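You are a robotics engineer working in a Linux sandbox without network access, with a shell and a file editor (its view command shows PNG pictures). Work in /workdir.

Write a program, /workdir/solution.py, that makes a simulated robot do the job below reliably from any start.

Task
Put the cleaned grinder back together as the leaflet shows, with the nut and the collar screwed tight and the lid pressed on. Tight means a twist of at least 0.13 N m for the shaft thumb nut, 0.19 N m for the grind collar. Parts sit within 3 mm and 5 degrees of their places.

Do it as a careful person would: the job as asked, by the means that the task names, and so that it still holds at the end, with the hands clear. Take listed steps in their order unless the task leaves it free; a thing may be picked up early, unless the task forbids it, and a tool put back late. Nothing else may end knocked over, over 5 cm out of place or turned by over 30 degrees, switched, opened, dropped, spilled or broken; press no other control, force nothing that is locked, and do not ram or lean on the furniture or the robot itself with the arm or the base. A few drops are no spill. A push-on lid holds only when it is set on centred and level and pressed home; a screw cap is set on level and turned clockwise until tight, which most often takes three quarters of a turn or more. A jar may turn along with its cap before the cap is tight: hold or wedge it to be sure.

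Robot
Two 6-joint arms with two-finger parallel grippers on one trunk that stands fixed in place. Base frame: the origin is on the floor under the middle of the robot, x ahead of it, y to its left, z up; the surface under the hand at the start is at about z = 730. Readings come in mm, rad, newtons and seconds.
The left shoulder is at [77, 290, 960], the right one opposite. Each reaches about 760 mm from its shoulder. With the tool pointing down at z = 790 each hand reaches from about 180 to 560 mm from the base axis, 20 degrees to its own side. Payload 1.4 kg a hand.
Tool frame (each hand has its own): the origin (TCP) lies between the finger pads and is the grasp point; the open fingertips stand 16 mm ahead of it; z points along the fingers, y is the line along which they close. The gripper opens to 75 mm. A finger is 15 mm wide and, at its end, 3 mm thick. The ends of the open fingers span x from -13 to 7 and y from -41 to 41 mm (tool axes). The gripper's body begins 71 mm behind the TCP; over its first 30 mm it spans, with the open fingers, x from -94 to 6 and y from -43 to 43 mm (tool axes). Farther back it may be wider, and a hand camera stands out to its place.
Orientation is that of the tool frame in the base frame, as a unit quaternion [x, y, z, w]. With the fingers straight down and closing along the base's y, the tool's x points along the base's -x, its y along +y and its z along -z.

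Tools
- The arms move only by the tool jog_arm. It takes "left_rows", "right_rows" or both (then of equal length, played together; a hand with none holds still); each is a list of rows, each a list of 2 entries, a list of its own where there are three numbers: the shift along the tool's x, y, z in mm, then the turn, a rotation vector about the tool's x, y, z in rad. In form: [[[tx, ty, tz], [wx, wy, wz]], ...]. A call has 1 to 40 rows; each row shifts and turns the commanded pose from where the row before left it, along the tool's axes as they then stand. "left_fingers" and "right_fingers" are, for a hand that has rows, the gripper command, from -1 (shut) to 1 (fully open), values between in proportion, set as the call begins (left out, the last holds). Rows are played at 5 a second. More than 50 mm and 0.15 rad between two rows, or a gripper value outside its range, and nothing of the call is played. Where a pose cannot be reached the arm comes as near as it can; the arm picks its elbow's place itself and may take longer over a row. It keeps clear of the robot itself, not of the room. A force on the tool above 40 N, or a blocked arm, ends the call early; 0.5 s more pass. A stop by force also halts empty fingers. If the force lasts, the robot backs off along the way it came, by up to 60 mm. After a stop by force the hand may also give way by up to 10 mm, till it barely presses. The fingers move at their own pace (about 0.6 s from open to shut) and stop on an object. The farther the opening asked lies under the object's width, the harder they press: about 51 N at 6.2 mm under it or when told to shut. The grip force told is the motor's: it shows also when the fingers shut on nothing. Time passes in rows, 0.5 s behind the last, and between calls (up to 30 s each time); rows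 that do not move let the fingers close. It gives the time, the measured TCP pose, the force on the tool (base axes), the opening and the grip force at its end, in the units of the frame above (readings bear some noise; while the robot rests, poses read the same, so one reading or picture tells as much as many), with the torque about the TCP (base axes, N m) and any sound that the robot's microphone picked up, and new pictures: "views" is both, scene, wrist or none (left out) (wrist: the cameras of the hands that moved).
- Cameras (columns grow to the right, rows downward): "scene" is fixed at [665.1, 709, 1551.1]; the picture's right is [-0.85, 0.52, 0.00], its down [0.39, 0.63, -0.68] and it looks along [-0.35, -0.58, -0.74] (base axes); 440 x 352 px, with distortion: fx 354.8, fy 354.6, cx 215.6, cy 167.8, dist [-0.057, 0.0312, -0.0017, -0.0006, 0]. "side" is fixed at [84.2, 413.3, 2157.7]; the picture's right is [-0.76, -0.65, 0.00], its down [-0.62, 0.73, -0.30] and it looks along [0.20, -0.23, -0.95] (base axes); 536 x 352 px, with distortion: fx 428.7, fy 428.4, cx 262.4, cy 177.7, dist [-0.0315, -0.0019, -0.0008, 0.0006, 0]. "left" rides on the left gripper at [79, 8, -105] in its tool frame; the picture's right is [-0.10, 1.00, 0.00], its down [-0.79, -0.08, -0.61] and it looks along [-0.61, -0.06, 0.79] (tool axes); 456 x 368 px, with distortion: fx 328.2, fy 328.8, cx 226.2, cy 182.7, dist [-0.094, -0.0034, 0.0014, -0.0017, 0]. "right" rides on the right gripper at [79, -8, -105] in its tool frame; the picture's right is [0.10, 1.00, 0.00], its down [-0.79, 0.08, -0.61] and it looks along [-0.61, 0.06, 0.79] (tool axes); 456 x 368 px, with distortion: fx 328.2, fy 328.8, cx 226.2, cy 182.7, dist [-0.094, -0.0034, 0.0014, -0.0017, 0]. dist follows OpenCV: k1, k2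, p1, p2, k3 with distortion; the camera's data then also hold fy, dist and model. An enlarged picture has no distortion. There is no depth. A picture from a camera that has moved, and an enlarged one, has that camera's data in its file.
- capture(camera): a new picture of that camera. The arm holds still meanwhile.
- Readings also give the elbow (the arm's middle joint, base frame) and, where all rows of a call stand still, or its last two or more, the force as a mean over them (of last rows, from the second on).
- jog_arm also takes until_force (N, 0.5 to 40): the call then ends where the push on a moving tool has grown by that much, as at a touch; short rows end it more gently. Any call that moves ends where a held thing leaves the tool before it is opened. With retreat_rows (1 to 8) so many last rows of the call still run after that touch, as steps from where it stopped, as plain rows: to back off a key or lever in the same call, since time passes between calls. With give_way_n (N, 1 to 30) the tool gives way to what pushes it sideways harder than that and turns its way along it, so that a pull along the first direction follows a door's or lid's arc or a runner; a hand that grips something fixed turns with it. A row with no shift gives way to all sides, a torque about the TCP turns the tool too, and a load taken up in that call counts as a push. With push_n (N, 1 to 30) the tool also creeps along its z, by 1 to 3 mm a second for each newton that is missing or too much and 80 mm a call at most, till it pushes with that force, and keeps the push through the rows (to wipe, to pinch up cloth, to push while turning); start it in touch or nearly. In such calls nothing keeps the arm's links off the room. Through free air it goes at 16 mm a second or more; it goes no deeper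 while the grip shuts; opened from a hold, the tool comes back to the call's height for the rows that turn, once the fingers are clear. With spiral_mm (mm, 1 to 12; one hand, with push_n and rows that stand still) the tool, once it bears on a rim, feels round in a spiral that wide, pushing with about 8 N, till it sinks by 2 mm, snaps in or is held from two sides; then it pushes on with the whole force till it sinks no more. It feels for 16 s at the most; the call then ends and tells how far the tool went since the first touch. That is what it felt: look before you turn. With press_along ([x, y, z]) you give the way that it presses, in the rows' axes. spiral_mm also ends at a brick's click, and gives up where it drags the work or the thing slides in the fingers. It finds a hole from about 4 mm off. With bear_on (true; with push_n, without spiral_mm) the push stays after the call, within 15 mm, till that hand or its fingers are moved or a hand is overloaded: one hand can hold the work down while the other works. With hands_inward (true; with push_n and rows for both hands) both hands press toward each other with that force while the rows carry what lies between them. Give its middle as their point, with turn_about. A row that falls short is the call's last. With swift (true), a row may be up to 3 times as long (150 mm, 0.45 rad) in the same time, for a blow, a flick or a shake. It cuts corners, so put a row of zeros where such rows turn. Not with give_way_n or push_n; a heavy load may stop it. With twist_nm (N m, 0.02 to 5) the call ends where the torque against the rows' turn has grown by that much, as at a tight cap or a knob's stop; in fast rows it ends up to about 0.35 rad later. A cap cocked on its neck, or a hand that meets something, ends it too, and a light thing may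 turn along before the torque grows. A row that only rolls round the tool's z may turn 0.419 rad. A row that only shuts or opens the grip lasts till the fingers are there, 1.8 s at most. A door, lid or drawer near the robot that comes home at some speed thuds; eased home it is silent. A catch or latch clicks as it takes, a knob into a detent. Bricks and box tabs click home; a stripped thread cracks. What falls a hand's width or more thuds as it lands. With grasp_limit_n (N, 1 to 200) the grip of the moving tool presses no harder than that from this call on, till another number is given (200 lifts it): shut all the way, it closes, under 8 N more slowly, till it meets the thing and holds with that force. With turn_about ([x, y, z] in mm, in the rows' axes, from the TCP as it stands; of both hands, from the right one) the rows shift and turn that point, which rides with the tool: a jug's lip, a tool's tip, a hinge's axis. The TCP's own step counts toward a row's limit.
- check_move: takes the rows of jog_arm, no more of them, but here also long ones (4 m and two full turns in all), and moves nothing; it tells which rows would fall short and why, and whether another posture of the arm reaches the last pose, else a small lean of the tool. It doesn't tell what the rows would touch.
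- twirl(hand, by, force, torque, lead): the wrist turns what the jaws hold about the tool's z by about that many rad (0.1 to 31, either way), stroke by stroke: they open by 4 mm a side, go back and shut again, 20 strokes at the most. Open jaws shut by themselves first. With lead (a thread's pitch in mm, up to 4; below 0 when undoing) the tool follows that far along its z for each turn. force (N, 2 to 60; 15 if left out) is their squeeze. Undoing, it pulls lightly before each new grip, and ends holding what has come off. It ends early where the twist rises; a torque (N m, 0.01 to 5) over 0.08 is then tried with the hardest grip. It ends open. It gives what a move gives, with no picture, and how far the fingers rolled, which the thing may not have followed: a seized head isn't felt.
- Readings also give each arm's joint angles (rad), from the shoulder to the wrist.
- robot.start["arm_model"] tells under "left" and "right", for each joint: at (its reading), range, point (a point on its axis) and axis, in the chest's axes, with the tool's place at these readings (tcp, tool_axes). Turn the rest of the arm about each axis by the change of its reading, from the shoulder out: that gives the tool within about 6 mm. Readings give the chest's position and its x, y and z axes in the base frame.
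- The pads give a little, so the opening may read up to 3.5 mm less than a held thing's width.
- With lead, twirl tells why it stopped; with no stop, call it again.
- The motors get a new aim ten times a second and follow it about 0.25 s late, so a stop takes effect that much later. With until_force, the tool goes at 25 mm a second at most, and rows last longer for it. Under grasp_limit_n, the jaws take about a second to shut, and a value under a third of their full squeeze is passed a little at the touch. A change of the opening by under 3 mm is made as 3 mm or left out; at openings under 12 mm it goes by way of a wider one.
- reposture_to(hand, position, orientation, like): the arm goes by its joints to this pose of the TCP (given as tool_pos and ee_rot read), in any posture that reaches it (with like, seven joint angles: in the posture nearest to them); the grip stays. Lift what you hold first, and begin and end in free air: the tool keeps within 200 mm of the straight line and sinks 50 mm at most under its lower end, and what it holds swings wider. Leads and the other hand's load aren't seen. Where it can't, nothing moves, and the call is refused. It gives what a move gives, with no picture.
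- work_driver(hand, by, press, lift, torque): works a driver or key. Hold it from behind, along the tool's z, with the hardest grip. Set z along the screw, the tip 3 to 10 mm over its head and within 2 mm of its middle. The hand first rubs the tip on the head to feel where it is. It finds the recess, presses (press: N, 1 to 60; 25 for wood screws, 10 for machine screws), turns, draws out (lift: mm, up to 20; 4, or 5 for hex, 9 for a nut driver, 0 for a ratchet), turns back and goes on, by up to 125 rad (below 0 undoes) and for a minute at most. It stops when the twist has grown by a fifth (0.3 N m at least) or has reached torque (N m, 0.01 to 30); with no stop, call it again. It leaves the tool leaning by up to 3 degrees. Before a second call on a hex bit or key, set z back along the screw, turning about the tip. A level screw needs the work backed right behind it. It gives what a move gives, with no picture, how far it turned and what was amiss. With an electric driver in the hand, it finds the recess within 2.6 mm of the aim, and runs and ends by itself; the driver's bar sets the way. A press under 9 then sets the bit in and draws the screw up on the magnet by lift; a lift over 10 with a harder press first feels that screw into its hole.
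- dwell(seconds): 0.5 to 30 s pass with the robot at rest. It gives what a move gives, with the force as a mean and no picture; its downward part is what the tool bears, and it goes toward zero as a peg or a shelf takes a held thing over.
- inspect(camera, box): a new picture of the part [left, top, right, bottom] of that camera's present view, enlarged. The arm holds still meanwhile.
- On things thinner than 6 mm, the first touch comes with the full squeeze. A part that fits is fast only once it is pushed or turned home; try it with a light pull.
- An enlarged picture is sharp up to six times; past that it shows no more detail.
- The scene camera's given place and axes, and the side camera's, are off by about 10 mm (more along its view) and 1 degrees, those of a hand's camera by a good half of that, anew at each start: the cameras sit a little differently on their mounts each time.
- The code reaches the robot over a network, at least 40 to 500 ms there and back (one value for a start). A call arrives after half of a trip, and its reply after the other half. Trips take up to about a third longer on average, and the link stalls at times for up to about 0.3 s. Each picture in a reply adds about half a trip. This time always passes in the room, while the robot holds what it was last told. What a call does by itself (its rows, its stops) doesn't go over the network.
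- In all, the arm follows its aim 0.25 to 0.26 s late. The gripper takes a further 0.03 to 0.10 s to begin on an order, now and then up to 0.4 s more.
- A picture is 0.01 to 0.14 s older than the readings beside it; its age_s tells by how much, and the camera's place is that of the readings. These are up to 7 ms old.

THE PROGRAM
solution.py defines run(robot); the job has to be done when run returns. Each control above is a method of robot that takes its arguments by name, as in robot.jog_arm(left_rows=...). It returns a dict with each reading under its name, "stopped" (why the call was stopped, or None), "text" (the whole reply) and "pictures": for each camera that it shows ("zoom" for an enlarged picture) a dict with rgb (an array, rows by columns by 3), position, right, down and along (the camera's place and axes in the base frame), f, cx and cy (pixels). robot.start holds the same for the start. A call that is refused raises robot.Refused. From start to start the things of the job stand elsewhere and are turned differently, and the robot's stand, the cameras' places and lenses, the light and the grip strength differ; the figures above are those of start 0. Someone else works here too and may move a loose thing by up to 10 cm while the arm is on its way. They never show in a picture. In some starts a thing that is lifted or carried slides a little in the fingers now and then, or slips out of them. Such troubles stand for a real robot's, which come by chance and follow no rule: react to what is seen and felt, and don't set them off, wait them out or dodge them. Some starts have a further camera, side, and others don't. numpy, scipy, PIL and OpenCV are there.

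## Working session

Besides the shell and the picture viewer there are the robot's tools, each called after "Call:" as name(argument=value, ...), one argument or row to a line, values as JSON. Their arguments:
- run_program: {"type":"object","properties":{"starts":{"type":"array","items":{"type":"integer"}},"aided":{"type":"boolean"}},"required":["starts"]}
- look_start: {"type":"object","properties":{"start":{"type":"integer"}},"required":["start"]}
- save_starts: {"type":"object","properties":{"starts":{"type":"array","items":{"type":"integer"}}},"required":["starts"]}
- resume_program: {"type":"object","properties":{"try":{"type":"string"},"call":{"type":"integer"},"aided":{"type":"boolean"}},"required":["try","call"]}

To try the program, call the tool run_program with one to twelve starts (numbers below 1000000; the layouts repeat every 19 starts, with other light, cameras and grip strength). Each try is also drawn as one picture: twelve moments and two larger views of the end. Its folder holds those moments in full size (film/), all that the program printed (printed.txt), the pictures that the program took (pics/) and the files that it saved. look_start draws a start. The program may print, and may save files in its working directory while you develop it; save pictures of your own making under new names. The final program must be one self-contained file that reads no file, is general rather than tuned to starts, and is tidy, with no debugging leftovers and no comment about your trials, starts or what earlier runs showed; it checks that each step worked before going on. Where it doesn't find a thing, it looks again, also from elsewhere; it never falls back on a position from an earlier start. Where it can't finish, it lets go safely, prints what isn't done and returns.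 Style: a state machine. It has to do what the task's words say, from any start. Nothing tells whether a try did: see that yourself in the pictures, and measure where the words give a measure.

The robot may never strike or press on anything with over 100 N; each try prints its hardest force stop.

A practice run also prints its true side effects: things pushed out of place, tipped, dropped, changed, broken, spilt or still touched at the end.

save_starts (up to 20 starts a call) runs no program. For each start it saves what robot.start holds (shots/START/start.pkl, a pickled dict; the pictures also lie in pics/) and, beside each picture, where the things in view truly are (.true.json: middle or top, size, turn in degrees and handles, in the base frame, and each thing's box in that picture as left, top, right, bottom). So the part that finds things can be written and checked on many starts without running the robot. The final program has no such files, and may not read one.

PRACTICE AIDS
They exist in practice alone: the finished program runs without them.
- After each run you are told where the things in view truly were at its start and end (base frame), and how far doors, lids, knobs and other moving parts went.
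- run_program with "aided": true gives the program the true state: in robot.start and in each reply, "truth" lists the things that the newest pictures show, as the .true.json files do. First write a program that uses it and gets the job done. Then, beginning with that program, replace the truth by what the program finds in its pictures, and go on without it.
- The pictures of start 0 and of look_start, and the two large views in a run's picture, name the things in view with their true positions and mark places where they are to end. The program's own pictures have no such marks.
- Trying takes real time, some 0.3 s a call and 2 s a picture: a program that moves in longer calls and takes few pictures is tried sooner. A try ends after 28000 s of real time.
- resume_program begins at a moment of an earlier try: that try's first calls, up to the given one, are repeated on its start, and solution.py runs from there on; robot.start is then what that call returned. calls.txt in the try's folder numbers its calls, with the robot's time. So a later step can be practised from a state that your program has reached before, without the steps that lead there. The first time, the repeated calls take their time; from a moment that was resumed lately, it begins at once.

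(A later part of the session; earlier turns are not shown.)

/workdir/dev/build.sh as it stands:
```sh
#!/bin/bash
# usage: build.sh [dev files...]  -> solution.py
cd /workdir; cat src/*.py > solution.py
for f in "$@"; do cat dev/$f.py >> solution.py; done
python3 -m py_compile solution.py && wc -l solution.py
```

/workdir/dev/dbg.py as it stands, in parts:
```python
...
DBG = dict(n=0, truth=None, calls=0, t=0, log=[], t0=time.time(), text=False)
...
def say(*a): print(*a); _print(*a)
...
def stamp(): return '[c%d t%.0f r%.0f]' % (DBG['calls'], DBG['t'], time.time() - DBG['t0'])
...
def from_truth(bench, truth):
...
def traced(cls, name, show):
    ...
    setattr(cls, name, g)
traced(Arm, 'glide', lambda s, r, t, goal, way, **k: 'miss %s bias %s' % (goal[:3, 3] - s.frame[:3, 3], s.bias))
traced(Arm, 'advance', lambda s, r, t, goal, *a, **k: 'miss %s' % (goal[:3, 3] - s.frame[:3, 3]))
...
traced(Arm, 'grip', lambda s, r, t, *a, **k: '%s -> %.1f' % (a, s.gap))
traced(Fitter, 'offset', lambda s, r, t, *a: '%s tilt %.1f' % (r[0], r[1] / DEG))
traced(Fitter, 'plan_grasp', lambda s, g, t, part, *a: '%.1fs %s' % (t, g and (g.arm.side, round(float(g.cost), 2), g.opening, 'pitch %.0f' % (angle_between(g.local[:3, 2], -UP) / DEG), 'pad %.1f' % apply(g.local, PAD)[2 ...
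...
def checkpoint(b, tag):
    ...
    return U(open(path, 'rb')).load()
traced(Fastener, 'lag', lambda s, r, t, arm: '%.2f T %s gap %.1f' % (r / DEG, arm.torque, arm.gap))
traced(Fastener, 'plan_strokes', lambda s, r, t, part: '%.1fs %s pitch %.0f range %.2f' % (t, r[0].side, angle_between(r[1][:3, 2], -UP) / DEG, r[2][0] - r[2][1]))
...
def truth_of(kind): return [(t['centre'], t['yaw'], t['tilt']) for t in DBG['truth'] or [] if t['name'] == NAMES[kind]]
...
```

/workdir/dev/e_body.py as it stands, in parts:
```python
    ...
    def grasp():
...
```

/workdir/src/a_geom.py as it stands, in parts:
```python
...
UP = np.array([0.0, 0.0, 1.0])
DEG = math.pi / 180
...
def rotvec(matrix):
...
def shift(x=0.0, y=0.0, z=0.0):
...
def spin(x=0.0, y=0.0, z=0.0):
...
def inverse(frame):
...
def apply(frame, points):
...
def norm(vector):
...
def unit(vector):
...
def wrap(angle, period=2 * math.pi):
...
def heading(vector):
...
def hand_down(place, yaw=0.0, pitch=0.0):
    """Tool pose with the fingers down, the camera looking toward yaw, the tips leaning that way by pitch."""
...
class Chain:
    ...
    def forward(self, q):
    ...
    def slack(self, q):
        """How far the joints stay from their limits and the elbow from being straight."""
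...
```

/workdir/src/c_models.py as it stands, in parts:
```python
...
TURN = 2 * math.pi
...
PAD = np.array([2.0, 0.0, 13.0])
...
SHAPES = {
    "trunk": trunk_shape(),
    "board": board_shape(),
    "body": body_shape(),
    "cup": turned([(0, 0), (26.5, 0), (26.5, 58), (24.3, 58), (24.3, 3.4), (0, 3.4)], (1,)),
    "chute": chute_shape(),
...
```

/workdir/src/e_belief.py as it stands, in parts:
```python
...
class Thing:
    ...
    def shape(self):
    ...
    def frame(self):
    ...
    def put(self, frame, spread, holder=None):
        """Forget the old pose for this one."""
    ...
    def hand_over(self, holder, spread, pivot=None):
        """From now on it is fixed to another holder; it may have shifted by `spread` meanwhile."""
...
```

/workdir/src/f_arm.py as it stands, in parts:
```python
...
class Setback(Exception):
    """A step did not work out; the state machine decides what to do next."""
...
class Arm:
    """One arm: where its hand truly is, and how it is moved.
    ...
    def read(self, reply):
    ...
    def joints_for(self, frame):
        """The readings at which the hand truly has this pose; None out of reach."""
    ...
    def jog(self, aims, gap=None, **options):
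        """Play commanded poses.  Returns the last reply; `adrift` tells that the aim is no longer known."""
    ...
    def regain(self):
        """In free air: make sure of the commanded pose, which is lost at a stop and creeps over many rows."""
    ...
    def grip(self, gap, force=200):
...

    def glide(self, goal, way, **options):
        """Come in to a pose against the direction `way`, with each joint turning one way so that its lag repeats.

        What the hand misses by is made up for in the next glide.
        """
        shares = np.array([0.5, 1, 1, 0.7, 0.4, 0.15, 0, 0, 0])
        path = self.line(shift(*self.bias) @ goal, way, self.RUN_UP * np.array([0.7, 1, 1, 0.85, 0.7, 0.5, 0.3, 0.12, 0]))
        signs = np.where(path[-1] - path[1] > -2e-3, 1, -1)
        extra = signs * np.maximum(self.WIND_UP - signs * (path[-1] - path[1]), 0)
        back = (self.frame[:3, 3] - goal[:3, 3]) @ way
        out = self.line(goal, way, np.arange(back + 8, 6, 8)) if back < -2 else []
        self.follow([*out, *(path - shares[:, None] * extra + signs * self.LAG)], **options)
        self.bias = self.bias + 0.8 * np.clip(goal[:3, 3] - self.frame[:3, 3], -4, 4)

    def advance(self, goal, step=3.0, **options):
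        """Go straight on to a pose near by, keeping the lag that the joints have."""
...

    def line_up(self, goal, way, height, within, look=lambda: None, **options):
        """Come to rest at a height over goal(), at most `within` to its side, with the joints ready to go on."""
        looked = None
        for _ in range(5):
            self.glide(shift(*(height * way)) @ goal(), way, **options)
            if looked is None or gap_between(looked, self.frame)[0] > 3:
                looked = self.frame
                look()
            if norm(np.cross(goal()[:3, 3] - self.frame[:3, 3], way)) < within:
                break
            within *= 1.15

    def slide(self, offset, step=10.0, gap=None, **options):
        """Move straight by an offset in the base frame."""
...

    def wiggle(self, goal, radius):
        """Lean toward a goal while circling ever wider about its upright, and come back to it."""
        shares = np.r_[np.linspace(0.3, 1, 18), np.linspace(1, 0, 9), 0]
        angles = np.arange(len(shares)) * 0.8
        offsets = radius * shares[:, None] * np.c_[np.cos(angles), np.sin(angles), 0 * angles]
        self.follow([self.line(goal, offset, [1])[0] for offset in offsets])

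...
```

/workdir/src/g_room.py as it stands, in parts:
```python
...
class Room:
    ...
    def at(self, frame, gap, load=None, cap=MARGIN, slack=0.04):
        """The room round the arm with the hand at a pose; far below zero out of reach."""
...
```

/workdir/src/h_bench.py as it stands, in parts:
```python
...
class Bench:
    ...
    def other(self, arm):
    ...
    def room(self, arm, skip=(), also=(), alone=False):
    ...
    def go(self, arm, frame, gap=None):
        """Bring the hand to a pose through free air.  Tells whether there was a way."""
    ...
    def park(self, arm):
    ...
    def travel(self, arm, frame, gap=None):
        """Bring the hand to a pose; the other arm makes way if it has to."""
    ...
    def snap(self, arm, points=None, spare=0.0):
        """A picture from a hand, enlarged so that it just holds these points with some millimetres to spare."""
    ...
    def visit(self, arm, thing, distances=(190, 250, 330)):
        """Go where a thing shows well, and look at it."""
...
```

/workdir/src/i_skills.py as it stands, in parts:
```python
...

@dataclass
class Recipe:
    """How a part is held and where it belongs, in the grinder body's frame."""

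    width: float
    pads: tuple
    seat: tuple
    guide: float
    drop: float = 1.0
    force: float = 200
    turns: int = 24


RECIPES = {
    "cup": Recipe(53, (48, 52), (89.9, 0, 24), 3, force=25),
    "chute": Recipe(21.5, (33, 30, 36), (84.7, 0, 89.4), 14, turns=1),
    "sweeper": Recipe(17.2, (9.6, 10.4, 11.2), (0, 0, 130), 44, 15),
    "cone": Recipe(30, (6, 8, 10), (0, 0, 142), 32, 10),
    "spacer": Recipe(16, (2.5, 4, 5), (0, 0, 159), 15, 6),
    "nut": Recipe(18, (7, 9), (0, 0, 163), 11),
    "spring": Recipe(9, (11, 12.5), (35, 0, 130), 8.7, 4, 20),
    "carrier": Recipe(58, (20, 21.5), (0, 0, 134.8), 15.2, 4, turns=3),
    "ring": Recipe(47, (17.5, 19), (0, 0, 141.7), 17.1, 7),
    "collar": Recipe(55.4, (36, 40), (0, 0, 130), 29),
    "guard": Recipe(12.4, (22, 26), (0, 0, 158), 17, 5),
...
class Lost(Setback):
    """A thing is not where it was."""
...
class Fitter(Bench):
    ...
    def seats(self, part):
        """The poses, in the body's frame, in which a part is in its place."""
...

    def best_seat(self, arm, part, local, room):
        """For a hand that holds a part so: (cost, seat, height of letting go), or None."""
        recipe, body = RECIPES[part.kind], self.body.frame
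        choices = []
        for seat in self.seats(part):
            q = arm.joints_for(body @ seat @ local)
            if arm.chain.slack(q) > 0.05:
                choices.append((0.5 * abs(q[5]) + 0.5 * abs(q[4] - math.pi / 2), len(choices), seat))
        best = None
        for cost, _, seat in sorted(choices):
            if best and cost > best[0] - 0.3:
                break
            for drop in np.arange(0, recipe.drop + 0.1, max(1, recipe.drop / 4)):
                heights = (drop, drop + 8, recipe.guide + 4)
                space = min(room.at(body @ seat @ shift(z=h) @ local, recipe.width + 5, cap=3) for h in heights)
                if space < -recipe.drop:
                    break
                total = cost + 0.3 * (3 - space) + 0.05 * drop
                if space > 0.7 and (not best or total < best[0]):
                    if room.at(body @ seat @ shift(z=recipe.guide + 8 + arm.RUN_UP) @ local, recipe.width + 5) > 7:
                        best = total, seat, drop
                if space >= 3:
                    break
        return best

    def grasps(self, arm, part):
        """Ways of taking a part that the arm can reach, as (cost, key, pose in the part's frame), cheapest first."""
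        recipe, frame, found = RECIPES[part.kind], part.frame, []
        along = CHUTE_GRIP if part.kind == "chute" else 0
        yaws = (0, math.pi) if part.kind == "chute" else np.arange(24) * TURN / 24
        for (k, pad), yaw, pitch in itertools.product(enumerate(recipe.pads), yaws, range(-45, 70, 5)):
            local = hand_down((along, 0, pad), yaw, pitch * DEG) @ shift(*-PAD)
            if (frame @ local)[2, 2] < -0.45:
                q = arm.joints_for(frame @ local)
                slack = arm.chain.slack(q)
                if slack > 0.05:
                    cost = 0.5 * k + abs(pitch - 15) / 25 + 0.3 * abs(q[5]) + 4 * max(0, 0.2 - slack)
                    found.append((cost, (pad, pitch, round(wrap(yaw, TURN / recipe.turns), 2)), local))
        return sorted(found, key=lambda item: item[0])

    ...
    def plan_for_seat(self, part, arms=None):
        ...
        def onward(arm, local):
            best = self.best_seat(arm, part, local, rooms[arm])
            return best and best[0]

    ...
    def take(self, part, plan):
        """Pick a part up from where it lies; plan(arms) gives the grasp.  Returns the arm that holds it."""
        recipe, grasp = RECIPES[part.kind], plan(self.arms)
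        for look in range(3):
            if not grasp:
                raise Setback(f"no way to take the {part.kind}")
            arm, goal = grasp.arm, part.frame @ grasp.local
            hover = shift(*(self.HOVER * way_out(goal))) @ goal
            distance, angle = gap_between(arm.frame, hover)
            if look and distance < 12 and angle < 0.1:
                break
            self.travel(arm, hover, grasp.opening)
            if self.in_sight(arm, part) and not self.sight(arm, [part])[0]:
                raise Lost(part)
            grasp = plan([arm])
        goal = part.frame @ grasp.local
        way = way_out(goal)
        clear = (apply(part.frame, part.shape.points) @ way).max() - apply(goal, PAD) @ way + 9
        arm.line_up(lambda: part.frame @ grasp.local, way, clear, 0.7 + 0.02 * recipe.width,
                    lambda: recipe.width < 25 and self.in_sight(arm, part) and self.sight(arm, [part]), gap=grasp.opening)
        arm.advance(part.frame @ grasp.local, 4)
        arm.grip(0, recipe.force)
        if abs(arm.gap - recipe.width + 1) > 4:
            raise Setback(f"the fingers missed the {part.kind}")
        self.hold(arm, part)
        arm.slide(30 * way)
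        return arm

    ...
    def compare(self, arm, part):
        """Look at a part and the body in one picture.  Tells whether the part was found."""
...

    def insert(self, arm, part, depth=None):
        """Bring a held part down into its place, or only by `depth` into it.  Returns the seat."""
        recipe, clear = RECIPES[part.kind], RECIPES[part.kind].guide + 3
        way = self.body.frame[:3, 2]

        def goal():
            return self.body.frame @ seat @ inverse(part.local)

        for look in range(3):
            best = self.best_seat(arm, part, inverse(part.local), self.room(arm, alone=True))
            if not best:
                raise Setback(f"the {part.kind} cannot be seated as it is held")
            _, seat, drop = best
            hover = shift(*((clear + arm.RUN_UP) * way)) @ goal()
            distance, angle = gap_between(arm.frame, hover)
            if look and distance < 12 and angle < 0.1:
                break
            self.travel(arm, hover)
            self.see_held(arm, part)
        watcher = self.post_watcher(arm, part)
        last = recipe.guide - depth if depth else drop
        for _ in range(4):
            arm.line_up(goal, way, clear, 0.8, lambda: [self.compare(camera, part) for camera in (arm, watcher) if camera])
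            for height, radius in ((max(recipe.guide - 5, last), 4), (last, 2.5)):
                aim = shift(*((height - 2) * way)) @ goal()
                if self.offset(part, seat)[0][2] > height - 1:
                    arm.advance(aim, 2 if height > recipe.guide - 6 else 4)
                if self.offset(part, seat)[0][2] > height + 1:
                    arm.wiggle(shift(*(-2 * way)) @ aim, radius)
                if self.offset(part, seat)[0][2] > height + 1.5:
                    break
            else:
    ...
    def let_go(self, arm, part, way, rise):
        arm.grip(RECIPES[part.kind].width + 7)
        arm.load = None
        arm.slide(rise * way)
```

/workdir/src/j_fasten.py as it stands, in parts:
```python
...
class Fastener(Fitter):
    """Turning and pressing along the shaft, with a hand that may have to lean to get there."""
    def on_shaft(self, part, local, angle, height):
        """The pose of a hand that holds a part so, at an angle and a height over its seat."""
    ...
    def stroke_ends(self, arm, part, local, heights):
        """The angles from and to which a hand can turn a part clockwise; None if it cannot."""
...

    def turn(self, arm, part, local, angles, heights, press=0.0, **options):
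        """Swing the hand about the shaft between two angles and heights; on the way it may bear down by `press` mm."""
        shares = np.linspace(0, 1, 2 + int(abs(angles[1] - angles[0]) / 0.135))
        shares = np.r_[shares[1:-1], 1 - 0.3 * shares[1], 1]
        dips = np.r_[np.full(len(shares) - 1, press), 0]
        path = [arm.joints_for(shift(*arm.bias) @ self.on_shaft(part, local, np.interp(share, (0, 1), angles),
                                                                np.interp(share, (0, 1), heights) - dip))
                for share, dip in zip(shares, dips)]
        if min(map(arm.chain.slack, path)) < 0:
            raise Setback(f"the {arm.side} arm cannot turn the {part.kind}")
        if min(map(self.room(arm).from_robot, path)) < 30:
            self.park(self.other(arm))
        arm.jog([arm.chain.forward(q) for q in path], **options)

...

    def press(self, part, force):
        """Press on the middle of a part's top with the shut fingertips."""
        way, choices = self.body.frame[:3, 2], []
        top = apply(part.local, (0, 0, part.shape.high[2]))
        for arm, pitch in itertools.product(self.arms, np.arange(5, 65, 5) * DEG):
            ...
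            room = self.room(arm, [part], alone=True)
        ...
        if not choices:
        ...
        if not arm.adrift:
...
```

View /workdir/runs/029_start10/film.png

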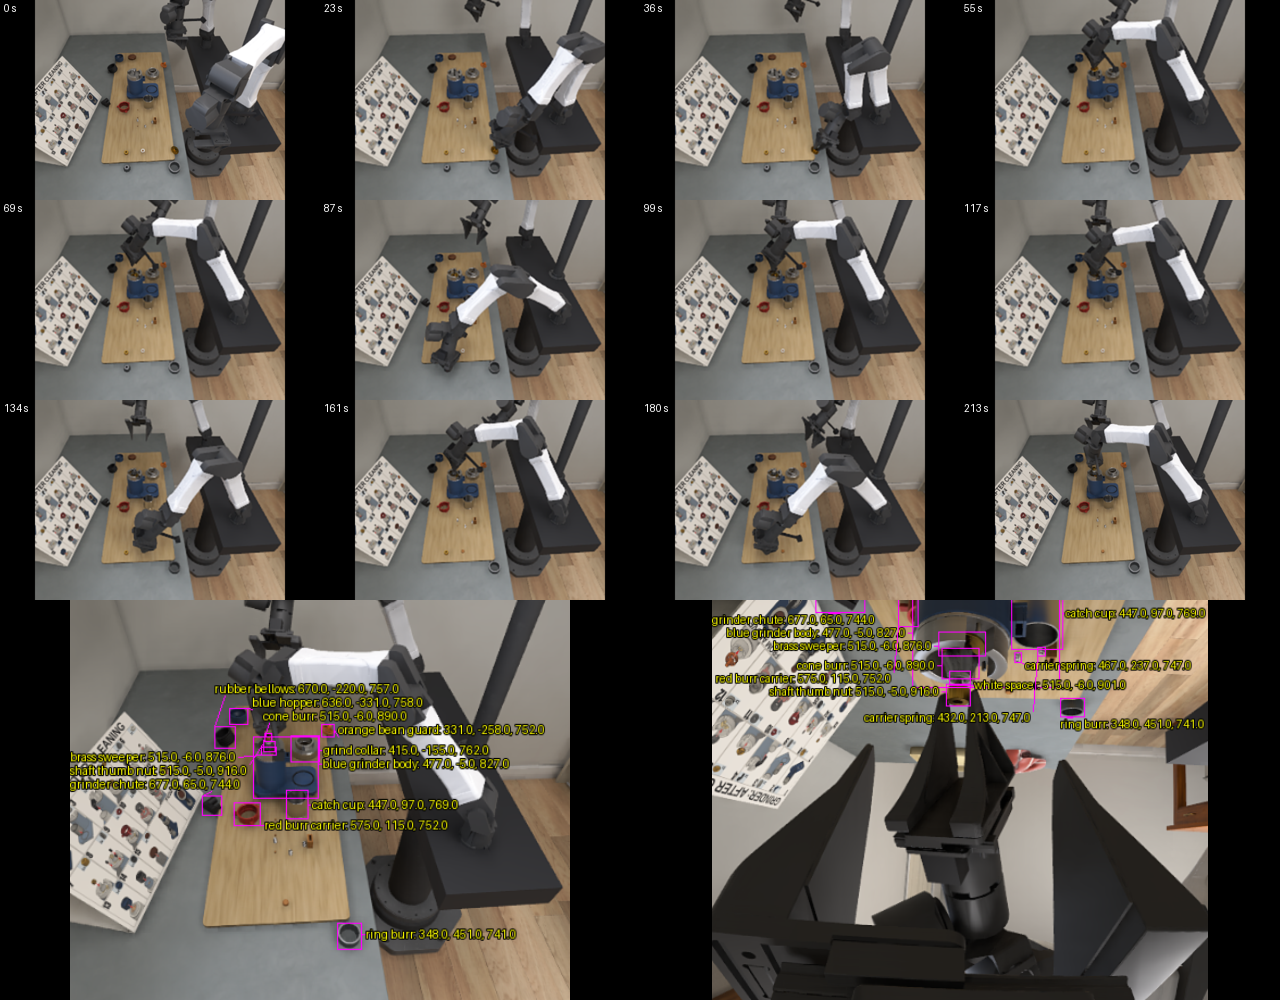

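```bash
cd /workdir; cat > dev/ed.py <<'E'
import os; os.chdir('/workdir')
def sub(f, a, b, n=1):
    f = f if '/' in f else [os.path.join('src', x) for x in sorted(os.listdir('src')) if x.startswith(f)][0]
    s=open(f).read(); assert a in s, (f, a[:80]); open(f,'w').write(s.replace(a,b) if n==0 else s.replace(a,b,n))
def cut(f, a, b, new):
    f = f if '/' in f else [os.path.join('src', x) for x in sorted(os.listdir('src')) if x.startswith(f)][0]
    s=open(f).read(); i=s.index(a); j=s.index(b,i) if b else len(s); open(f,'w').write(s[:i]+new+s[j:])
E
python3 - <<'E'
exec(open('/workdir/dev/ed.py').read())
sub('f_',"self.bias = self.bias + 0.8 * np.clip(goal[:3, 3] - self.frame[:3, 3], -4, 4)","self.bias = self.bias + gain * np.clip(goal[:3, 3] - self.frame[:3, 3], -4, 4)")
sub('f_',"def glide(self, goal, way, **options):","def glide(self, goal, way, gain, **options):")
sub('f_',"""        for _ in range(5):
            self.glide(shift(*(height * way)) @ goal(), way, **options)""","""        for gain in (0.8, 0.5, 0.4, 0.4):
            self.glide(shift(*(height * way)) @ goal(), way, gain, **options)""")
sub('f_',"            within *= 1.15\n","            within *= 1.25\n")
sub('f_',"    def line_up(",'''    def settle(self, goal, within):
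        """Go on to a pose near by, and nudge the hand till it is there along its own x and z."""
        for _ in range(4):
            self.advance(goal, 4)
            if norm(apply(inverse(self.frame), goal[:3, 3]) * (1, 0.4, 1)) < within:
                break

    def line_up(''')
sub('f_',"    def wiggle(",'''    def withdraw(self, way, length):
        """Move away in a direction, drawing the hand back as well where the reach is short."""
        for back in (0, 0.7, 2, 10):
            offset = length * unit(way - back * self.frame[:3, 2])
            if self.chain.slack(self.joints_for(shift(*offset) @ self.frame)) > 0:
                return self.slide(offset)

    def wiggle(''')
sub('i_',"        arm.advance(part.frame @ grasp.local, 4)\n","        arm.settle(part.frame @ grasp.local, 1.0 + 0.02 * recipe.width)\n")
sub('i_',"        arm.slide(rise * way)","        arm.withdraw(way, rise)")
sub('i_',"arm.grip(RECIPES[part.kind].width + 7)","arm.grip(RECIPES[part.kind].width + 5)")
sub('i_',"    turns: int = 24\n","    turns: int = 24\n    rest: float = 0.0\n")
sub('i_','"nut": Recipe(18, (7, 9), (0, 0, 163), 11),','"nut": Recipe(18, (6, 8), (0, 0, 163), 11, rest=7.2),')
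sub('i_','"spring": Recipe(9, (11, 12.5), (35, 0, 130), 8.7, 4, 20),','"spring": Recipe(9, (11, 12.5), (35, 0, 130), 9.2, 5, 20),')
sub('i_','"collar": Recipe(55.4, (36, 40), (0, 0, 130), 29),','"collar": Recipe(55.4, (36, 40), (0, 0, 135), 15, rest=8),')
cut('i_',"    def best_seat(","    def grasps(",'''    def best_seat(self, arm, part, local, room, need):
        """For a hand that holds a part so: (cost, seat, height of letting go), or None without the room needed."""
        recipe, body = RECIPES[part.kind], self.body.frame
        choices = []
        for seat in self.seats(part):
            q = arm.joints_for(body @ seat @ local)
            if arm.chain.slack(q) > 0.05:
                choices.append((0.5 * abs(q[5]) + 0.5 * abs(q[4] - math.pi / 2), len(choices), seat))
        best = None
        for cost, _, seat in sorted(choices):
            if best and cost > best[0] - 0.3:
                break
            for drop in recipe.rest + np.arange(0, recipe.drop + 0.1, max(1, recipe.drop / 5)):
                heights = (drop, drop + 8, recipe.guide + 4)
                space = min(room.at(body @ seat @ shift(z=h) @ local, recipe.width + 5, cap=3) for h in heights)
                if space < -recipe.drop - 1:
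                    break
                total = cost + 0.3 * (3 - space) + 2 * max(0, 1 - space) + 0.05 * drop
                if space > need and (not best or total < best[0]):
                    if room.at(body @ seat @ shift(z=recipe.guide + 8 + arm.RUN_UP) @ local, recipe.width + 5) > 7:
                        best = total, seat, drop
                if space >= 3:
                    break
        return best

''')
sub('i_',"best = self.best_seat(arm, part, local, rooms[arm])","best = self.best_seat(arm, part, local, rooms[arm], 0.7)")
sub('i_',"self.room(arm, alone=True))\n            if not best:","self.room(arm, alone=True), -1.2)\n            if not best:")
sub('i_','''    def insert(self, arm, part, depth=None):
        """Bring a held part down into its place, or only by `depth` into it.  Returns the seat."""''','''    def insert(self, arm, part):
        """Bring a held part down into its place, or onto its thread.  Returns the seat."""''')
sub('i_',"        last = recipe.guide - depth if depth else drop\n","")
sub('i_',"((max(recipe.guide - 5, last), 4), (last, 2.5))","((max(recipe.guide - 5, drop), 4), (drop, 2.5))")
cut('j_',"@dataclass\nclass Thread","TIP =",'''@dataclass
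class Thread:
    """A thread's lead, the grip that turns it, and the wrist's extra lag when it is tight."""

    lead: float
    force: float
    lag: float


THREADS = {"nut": Thread(1.25, 200, 1.2 * DEG), "collar": Thread(2.0, 35, 2.6 * DEG)}
''')
cut('j_',"    def turn(","    def press(",'''    def turn(self, arm, part, local, angles, heights, **options):
        """Swing the hand about the shaft from one angle and height to another."""
        shares = np.linspace(0, 1, 2 + int(abs(angles[1] - angles[0]) / 0.135))
        path = [arm.joints_for(shift(*arm.bias) @ self.on_shaft(part, local, np.interp(share, (0, 1), angles),
                                                                np.interp(share, (0, 1), heights)))
                for share in np.r_[shares[1:-1], 1 - 0.3 * shares[1], 1]]
        if min(map(arm.chain.slack, path)) < 0:
            raise Setback(f"the {arm.side} arm cannot turn the {part.kind}")
        if min(map(self.room(arm).from_robot, path)) < 30:
            self.park(self.other(arm))
        arm.jog([arm.chain.forward(q) for q in path], **options)

    def lag(self, arm):
        """How far the hand trails a clockwise turn about the shaft."""
        return float(rotvec(arm.told @ inverse(arm.aim)) @ self.body.frame[:3, 2])

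    def plan_strokes(self, part):
        """The arm, its hold and the ends of its strokes for screwing a part on."""
        recipe, choices = RECIPES[part.kind], []
        for arm in self.arms:
            for pitch in range(5, 55, 5):
                local = hand_down((0, 0, recipe.pads[0]), 0, pitch * DEG) @ shift(*-PAD)
                ends = self.stroke_ends(arm, part, local, (0, recipe.rest, recipe.rest + 15 + Arm.RUN_UP))
                if ends and ends[0] - ends[1] > 0.5:
                    choices.append((ends[0] - ends[1] - pitch / 25, len(choices), arm, local, ends))
                    if ends[0] - ends[1] > 2:
                        break
        if not choices:
            raise Setback(f"no hand can turn the {part.kind}")
        return max(choices)[2:]

    def stroke(self, arm, part, local, ends, height, easy):
        """Grip a part, turn it clockwise and let go.  The first bit of the turn tells whether it is tight already.

        `easy` collects the lags of those first bits.  Returns the angle reached, and whether it was tight.
        """
        recipe, thread = RECIPES[part.kind], THREADS[part.kind]
        sink = 4 if height > recipe.rest - 0.6 else 0
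        arm.grip(0, thread.force)
        if abs(arm.gap - recipe.width + 1) > 4:
            raise Setback(f"the fingers missed the {part.kind}")
        pieces = math.ceil((ends[0] - ends[1]) / 0.6) if height < 1.2 * thread.lead else 1
        marks = np.r_[ends[0], np.linspace(ends[0] - 0.18, ends[1], pieces + 1)]
        heights = np.maximum(height - thread.lead * (ends[0] - marks) / TURN, 0) - sink * (marks < ends[0])
        for k in range(len(marks) - 1):
            self.turn(arm, part, local, marks[k:k + 2], heights[k:k + 2])
            hard = not arm.adrift and self.lag(arm) > min(np.median(easy), 1.5 * DEG) + thread.lag
            if k == 0 and not hard:
                easy.append(self.lag(arm))
            if hard or arm.adrift:
                break
        if sink and not arm.adrift:
            self.turn(arm, part, local, marks[[k + 1, k + 1]], (height, height))
        arm.grip(recipe.width + 10)
        return marks[k + 1], hard and k == 0

    def screw(self, part):
        """Screw a part on, stroke by stroke, till the wrist is wound up against it twice running."""
        recipe, thread = RECIPES[part.kind], THREADS[part.kind]
        arm, local, ends = self.plan_strokes(part)
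        seat, way = shift(*recipe.seat), self.body.frame[:3, 2]

        def height():
            return max(self.offset(part, seat)[0][2], 0)

        def start():
            return self.on_shaft(part, local, ends[0], height())

        self.travel(arm, shift(*((15 + arm.RUN_UP) * way)) @ start(), recipe.width + 10)
        arm.line_up(start, way, 15, 1.2, lambda: self.compare(arm, part))
        arm.settle(start(), 1.5)
        easy, turned, looked, tight = [0.8 * DEG], 0.0, 0.0, 0
        while turned < (recipe.rest / thread.lead + 3) * TURN:
            reached, hard = self.stroke(arm, part, local, ends, height(), easy)
            tight = tight + 1 if hard else 0
            if tight == 2:
                return arm.withdraw(way, 35)
            turned += ends[0] - reached
            lower = max(height() - thread.lead * (ends[0] - reached) / TURN, 0)
            part.put(self.body.frame @ seat @ shift(z=lower), (0.2, 0.2, 0.7, 0.01, 0.01, 1), self.body)
            arm.regain()
            now = wrap(heading((inverse(self.body.frame) @ arm.frame @ inverse(local))[:3, 0]) - reached) + reached
            self.turn(arm, part, local, (now, ends[0]), (lower, lower))
            if turned - looked > 0.9 * TURN:
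                looked = turned
                if not self.compare(arm, part):
                    raise Lost(part)
            for _ in range(4):
                miss = start()[:3, 3] - arm.frame[:3, 3]
                arm.bias = np.clip(arm.bias + 0.6 * miss, -10, 10)
                if norm(miss) < 2:
                    break
                self.turn(arm, part, local, (ends[0], ends[0]), (height(), height()))
        raise Setback(f"the {part.kind} does not get tight")

''')
sub('dev/dbg.py',"lambda s, r, t, goal, way, **k: 'miss %s bias","lambda s, r, t, goal, way, gain, **k: 'miss %s bias")
sub('dev/dbg.py',"traced(Fitter, 'offset', lambda s, r, t, *a: '%s tilt %.1f' % (r[0], r[1] / DEG))","""def once(x):
    if x != DBG.get('once'): DBG['once'] = x; return x
traced(Fitter, 'offset', lambda s, r, t, *a: once('%s tilt %.1f' % (r[0], r[1] / DEG)))""")
sub('dev/dbg.py',"lambda s, r, t, arm: '%.2f T %s gap %.1f' % (r / DEG, arm.torque, arm.gap))","lambda s, r, t, arm: once('%.2f T %s gap %.1f' % (r / DEG, arm.torque, arm.gap)))")
E
cat > dev/e_asm.py <<'E'

LIMIT = 1500
def setup(robot):
    b = Fastener(robot); b.T = from_truth(b, robot.start['truth']); b.body = b.T['body'][0]
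    return b
def true_z(b, kind):
    t = truth_of(kind)
    return t[0][0][2] - b.body.frame[2, 3] - (SHAPES[kind].high[2] + SHAPES[kind].low[2]) / 2 if t else None
def do(b, part, anyway=False):
    say('==', part.kind, stamp()); rc = RECIPES[part.kind]
    for k in range(3):
        try: arm = b.take(part, lambda arms: b.plan_for_seat(part, arms)); break
        except Setback as e:
            say('take', e)
            for a in b.arms:
                if a.load or a.gap < 60 and norm(a.frame[:3, 3] - part.middle) < 80: a.load = None; a.grip(rc.width + 14); a.withdraw(UP, 30)
            part.hand_over(None, (4, 4, 1, .05, .05, .5)); F = part.frame
            t = truth_of(part.kind); t = min(t, key=lambda t: norm(t[0] - part.middle)); part.put(shift(*t[0]) @ shift(z=-part.shape.high[2] / 2), (4, 4, .5, .03, .03, .5))
    try: seat = b.insert(arm, part)
    except Setback as e:
        say('insert', e)
        if not anyway: raise
        seat = shift(*rc.seat) @ spin(z=heading((inverse(b.body.frame) @ part.frame)[:3, 0]))
    h = b.offset(part, seat)[0][2] if rc.rest or anyway else 0
    b.let_go(arm, part, b.body.frame[:3, 2], max(35, rc.guide + 15))
    part.put(b.body.frame @ seat @ shift(z=h), (1, 1, 3, .04, .04, 1 if rc.turns > 3 else 0.1), b.body)
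    b.compare(arm, part); b.compare(b.other(arm), part); b.offset(part, seat); say('   truth', truth_of(part.kind), 'z', true_z(b, part.kind))
    checkpoint(b, part.kind)
def shaft(b):
    for k in ('sweeper', 'cone', 'spacer', 'nut'): do(b, b.T[k][0])
    b.screw(b.T['nut'][0]); checkpoint(b, 'tight')
def crown(b):
    for p in b.T['spring']: do(b, p)
    do(b, b.T['carrier'][0], True); do(b, b.T['ring'][0], True)
def top(b):
    do(b, b.T['collar'][0], True)
    c = b.T['collar'][0]; z = true_z(b, 'collar'); RECIPES['collar'].seat = (0, 0, z - 8)
    try: b.screw(c)
    except Setback as e: say('screw', e); [a.withdraw(UP, 35) for a in b.arms]
    z = true_z(b, 'collar'); say('collar z', z); c.put(b.body.frame @ shift(z=z), (.2, .2, .5, .01, .01, 1), b.body); checkpoint(b, 'collared')
    RECIPES['guard'].seat = (0, 0, z + 28); do(b, b.T['guard'][0], True)
    RECIPES['hopper'].seat = (0, 0, z + 38); do(b, b.T['hopper'][0], True)
    RECIPES['bellows'].seat = (0, 0, true_z(b, 'hopper') + 30); do(b, b.T['bellows'][0], True)
    if 'lid' not in b.T:
        b.travel(b.arms[1], b.arms[1].home); b.snap(b.arms[1]); b.T.update(from_truth(b, [t for t in DBG['truth'] if 'lid' in t['name']]))
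    RECIPES['lid'].seat = (0, 0, true_z(b, 'bellows') + 31); do(b, b.T['lid'][0], True)
    DBG['text'] = True; r = b.press(b.T['lid'][0], 26); say(r['left_contact_force'], r['right_contact_force'], true_z(b, 'lid'))
def work(robot):
    b = setup(robot); L, R = b.arms; T = b.T
    x, y = [t for t in robot.start['truth'] if 'body' in t['name']][0]['centre'][:2]
    b.park(R); b.visit(L, b.body, (260, 330))
    if (x, y) in ((313, -20), (477, -5)): shaft(b); crown(b); top(b)
    elif (x, y) in ((377, -5), (506, -80)): crown(b); top(b)
    elif (x, y) in ((433, 23),): top(b)
    else: do(b, T['cup'][0]); do(b, T['chute'][0], True)
E
dev/build.sh dbg e_common e_asm
```

```text
1986 solution.py
```

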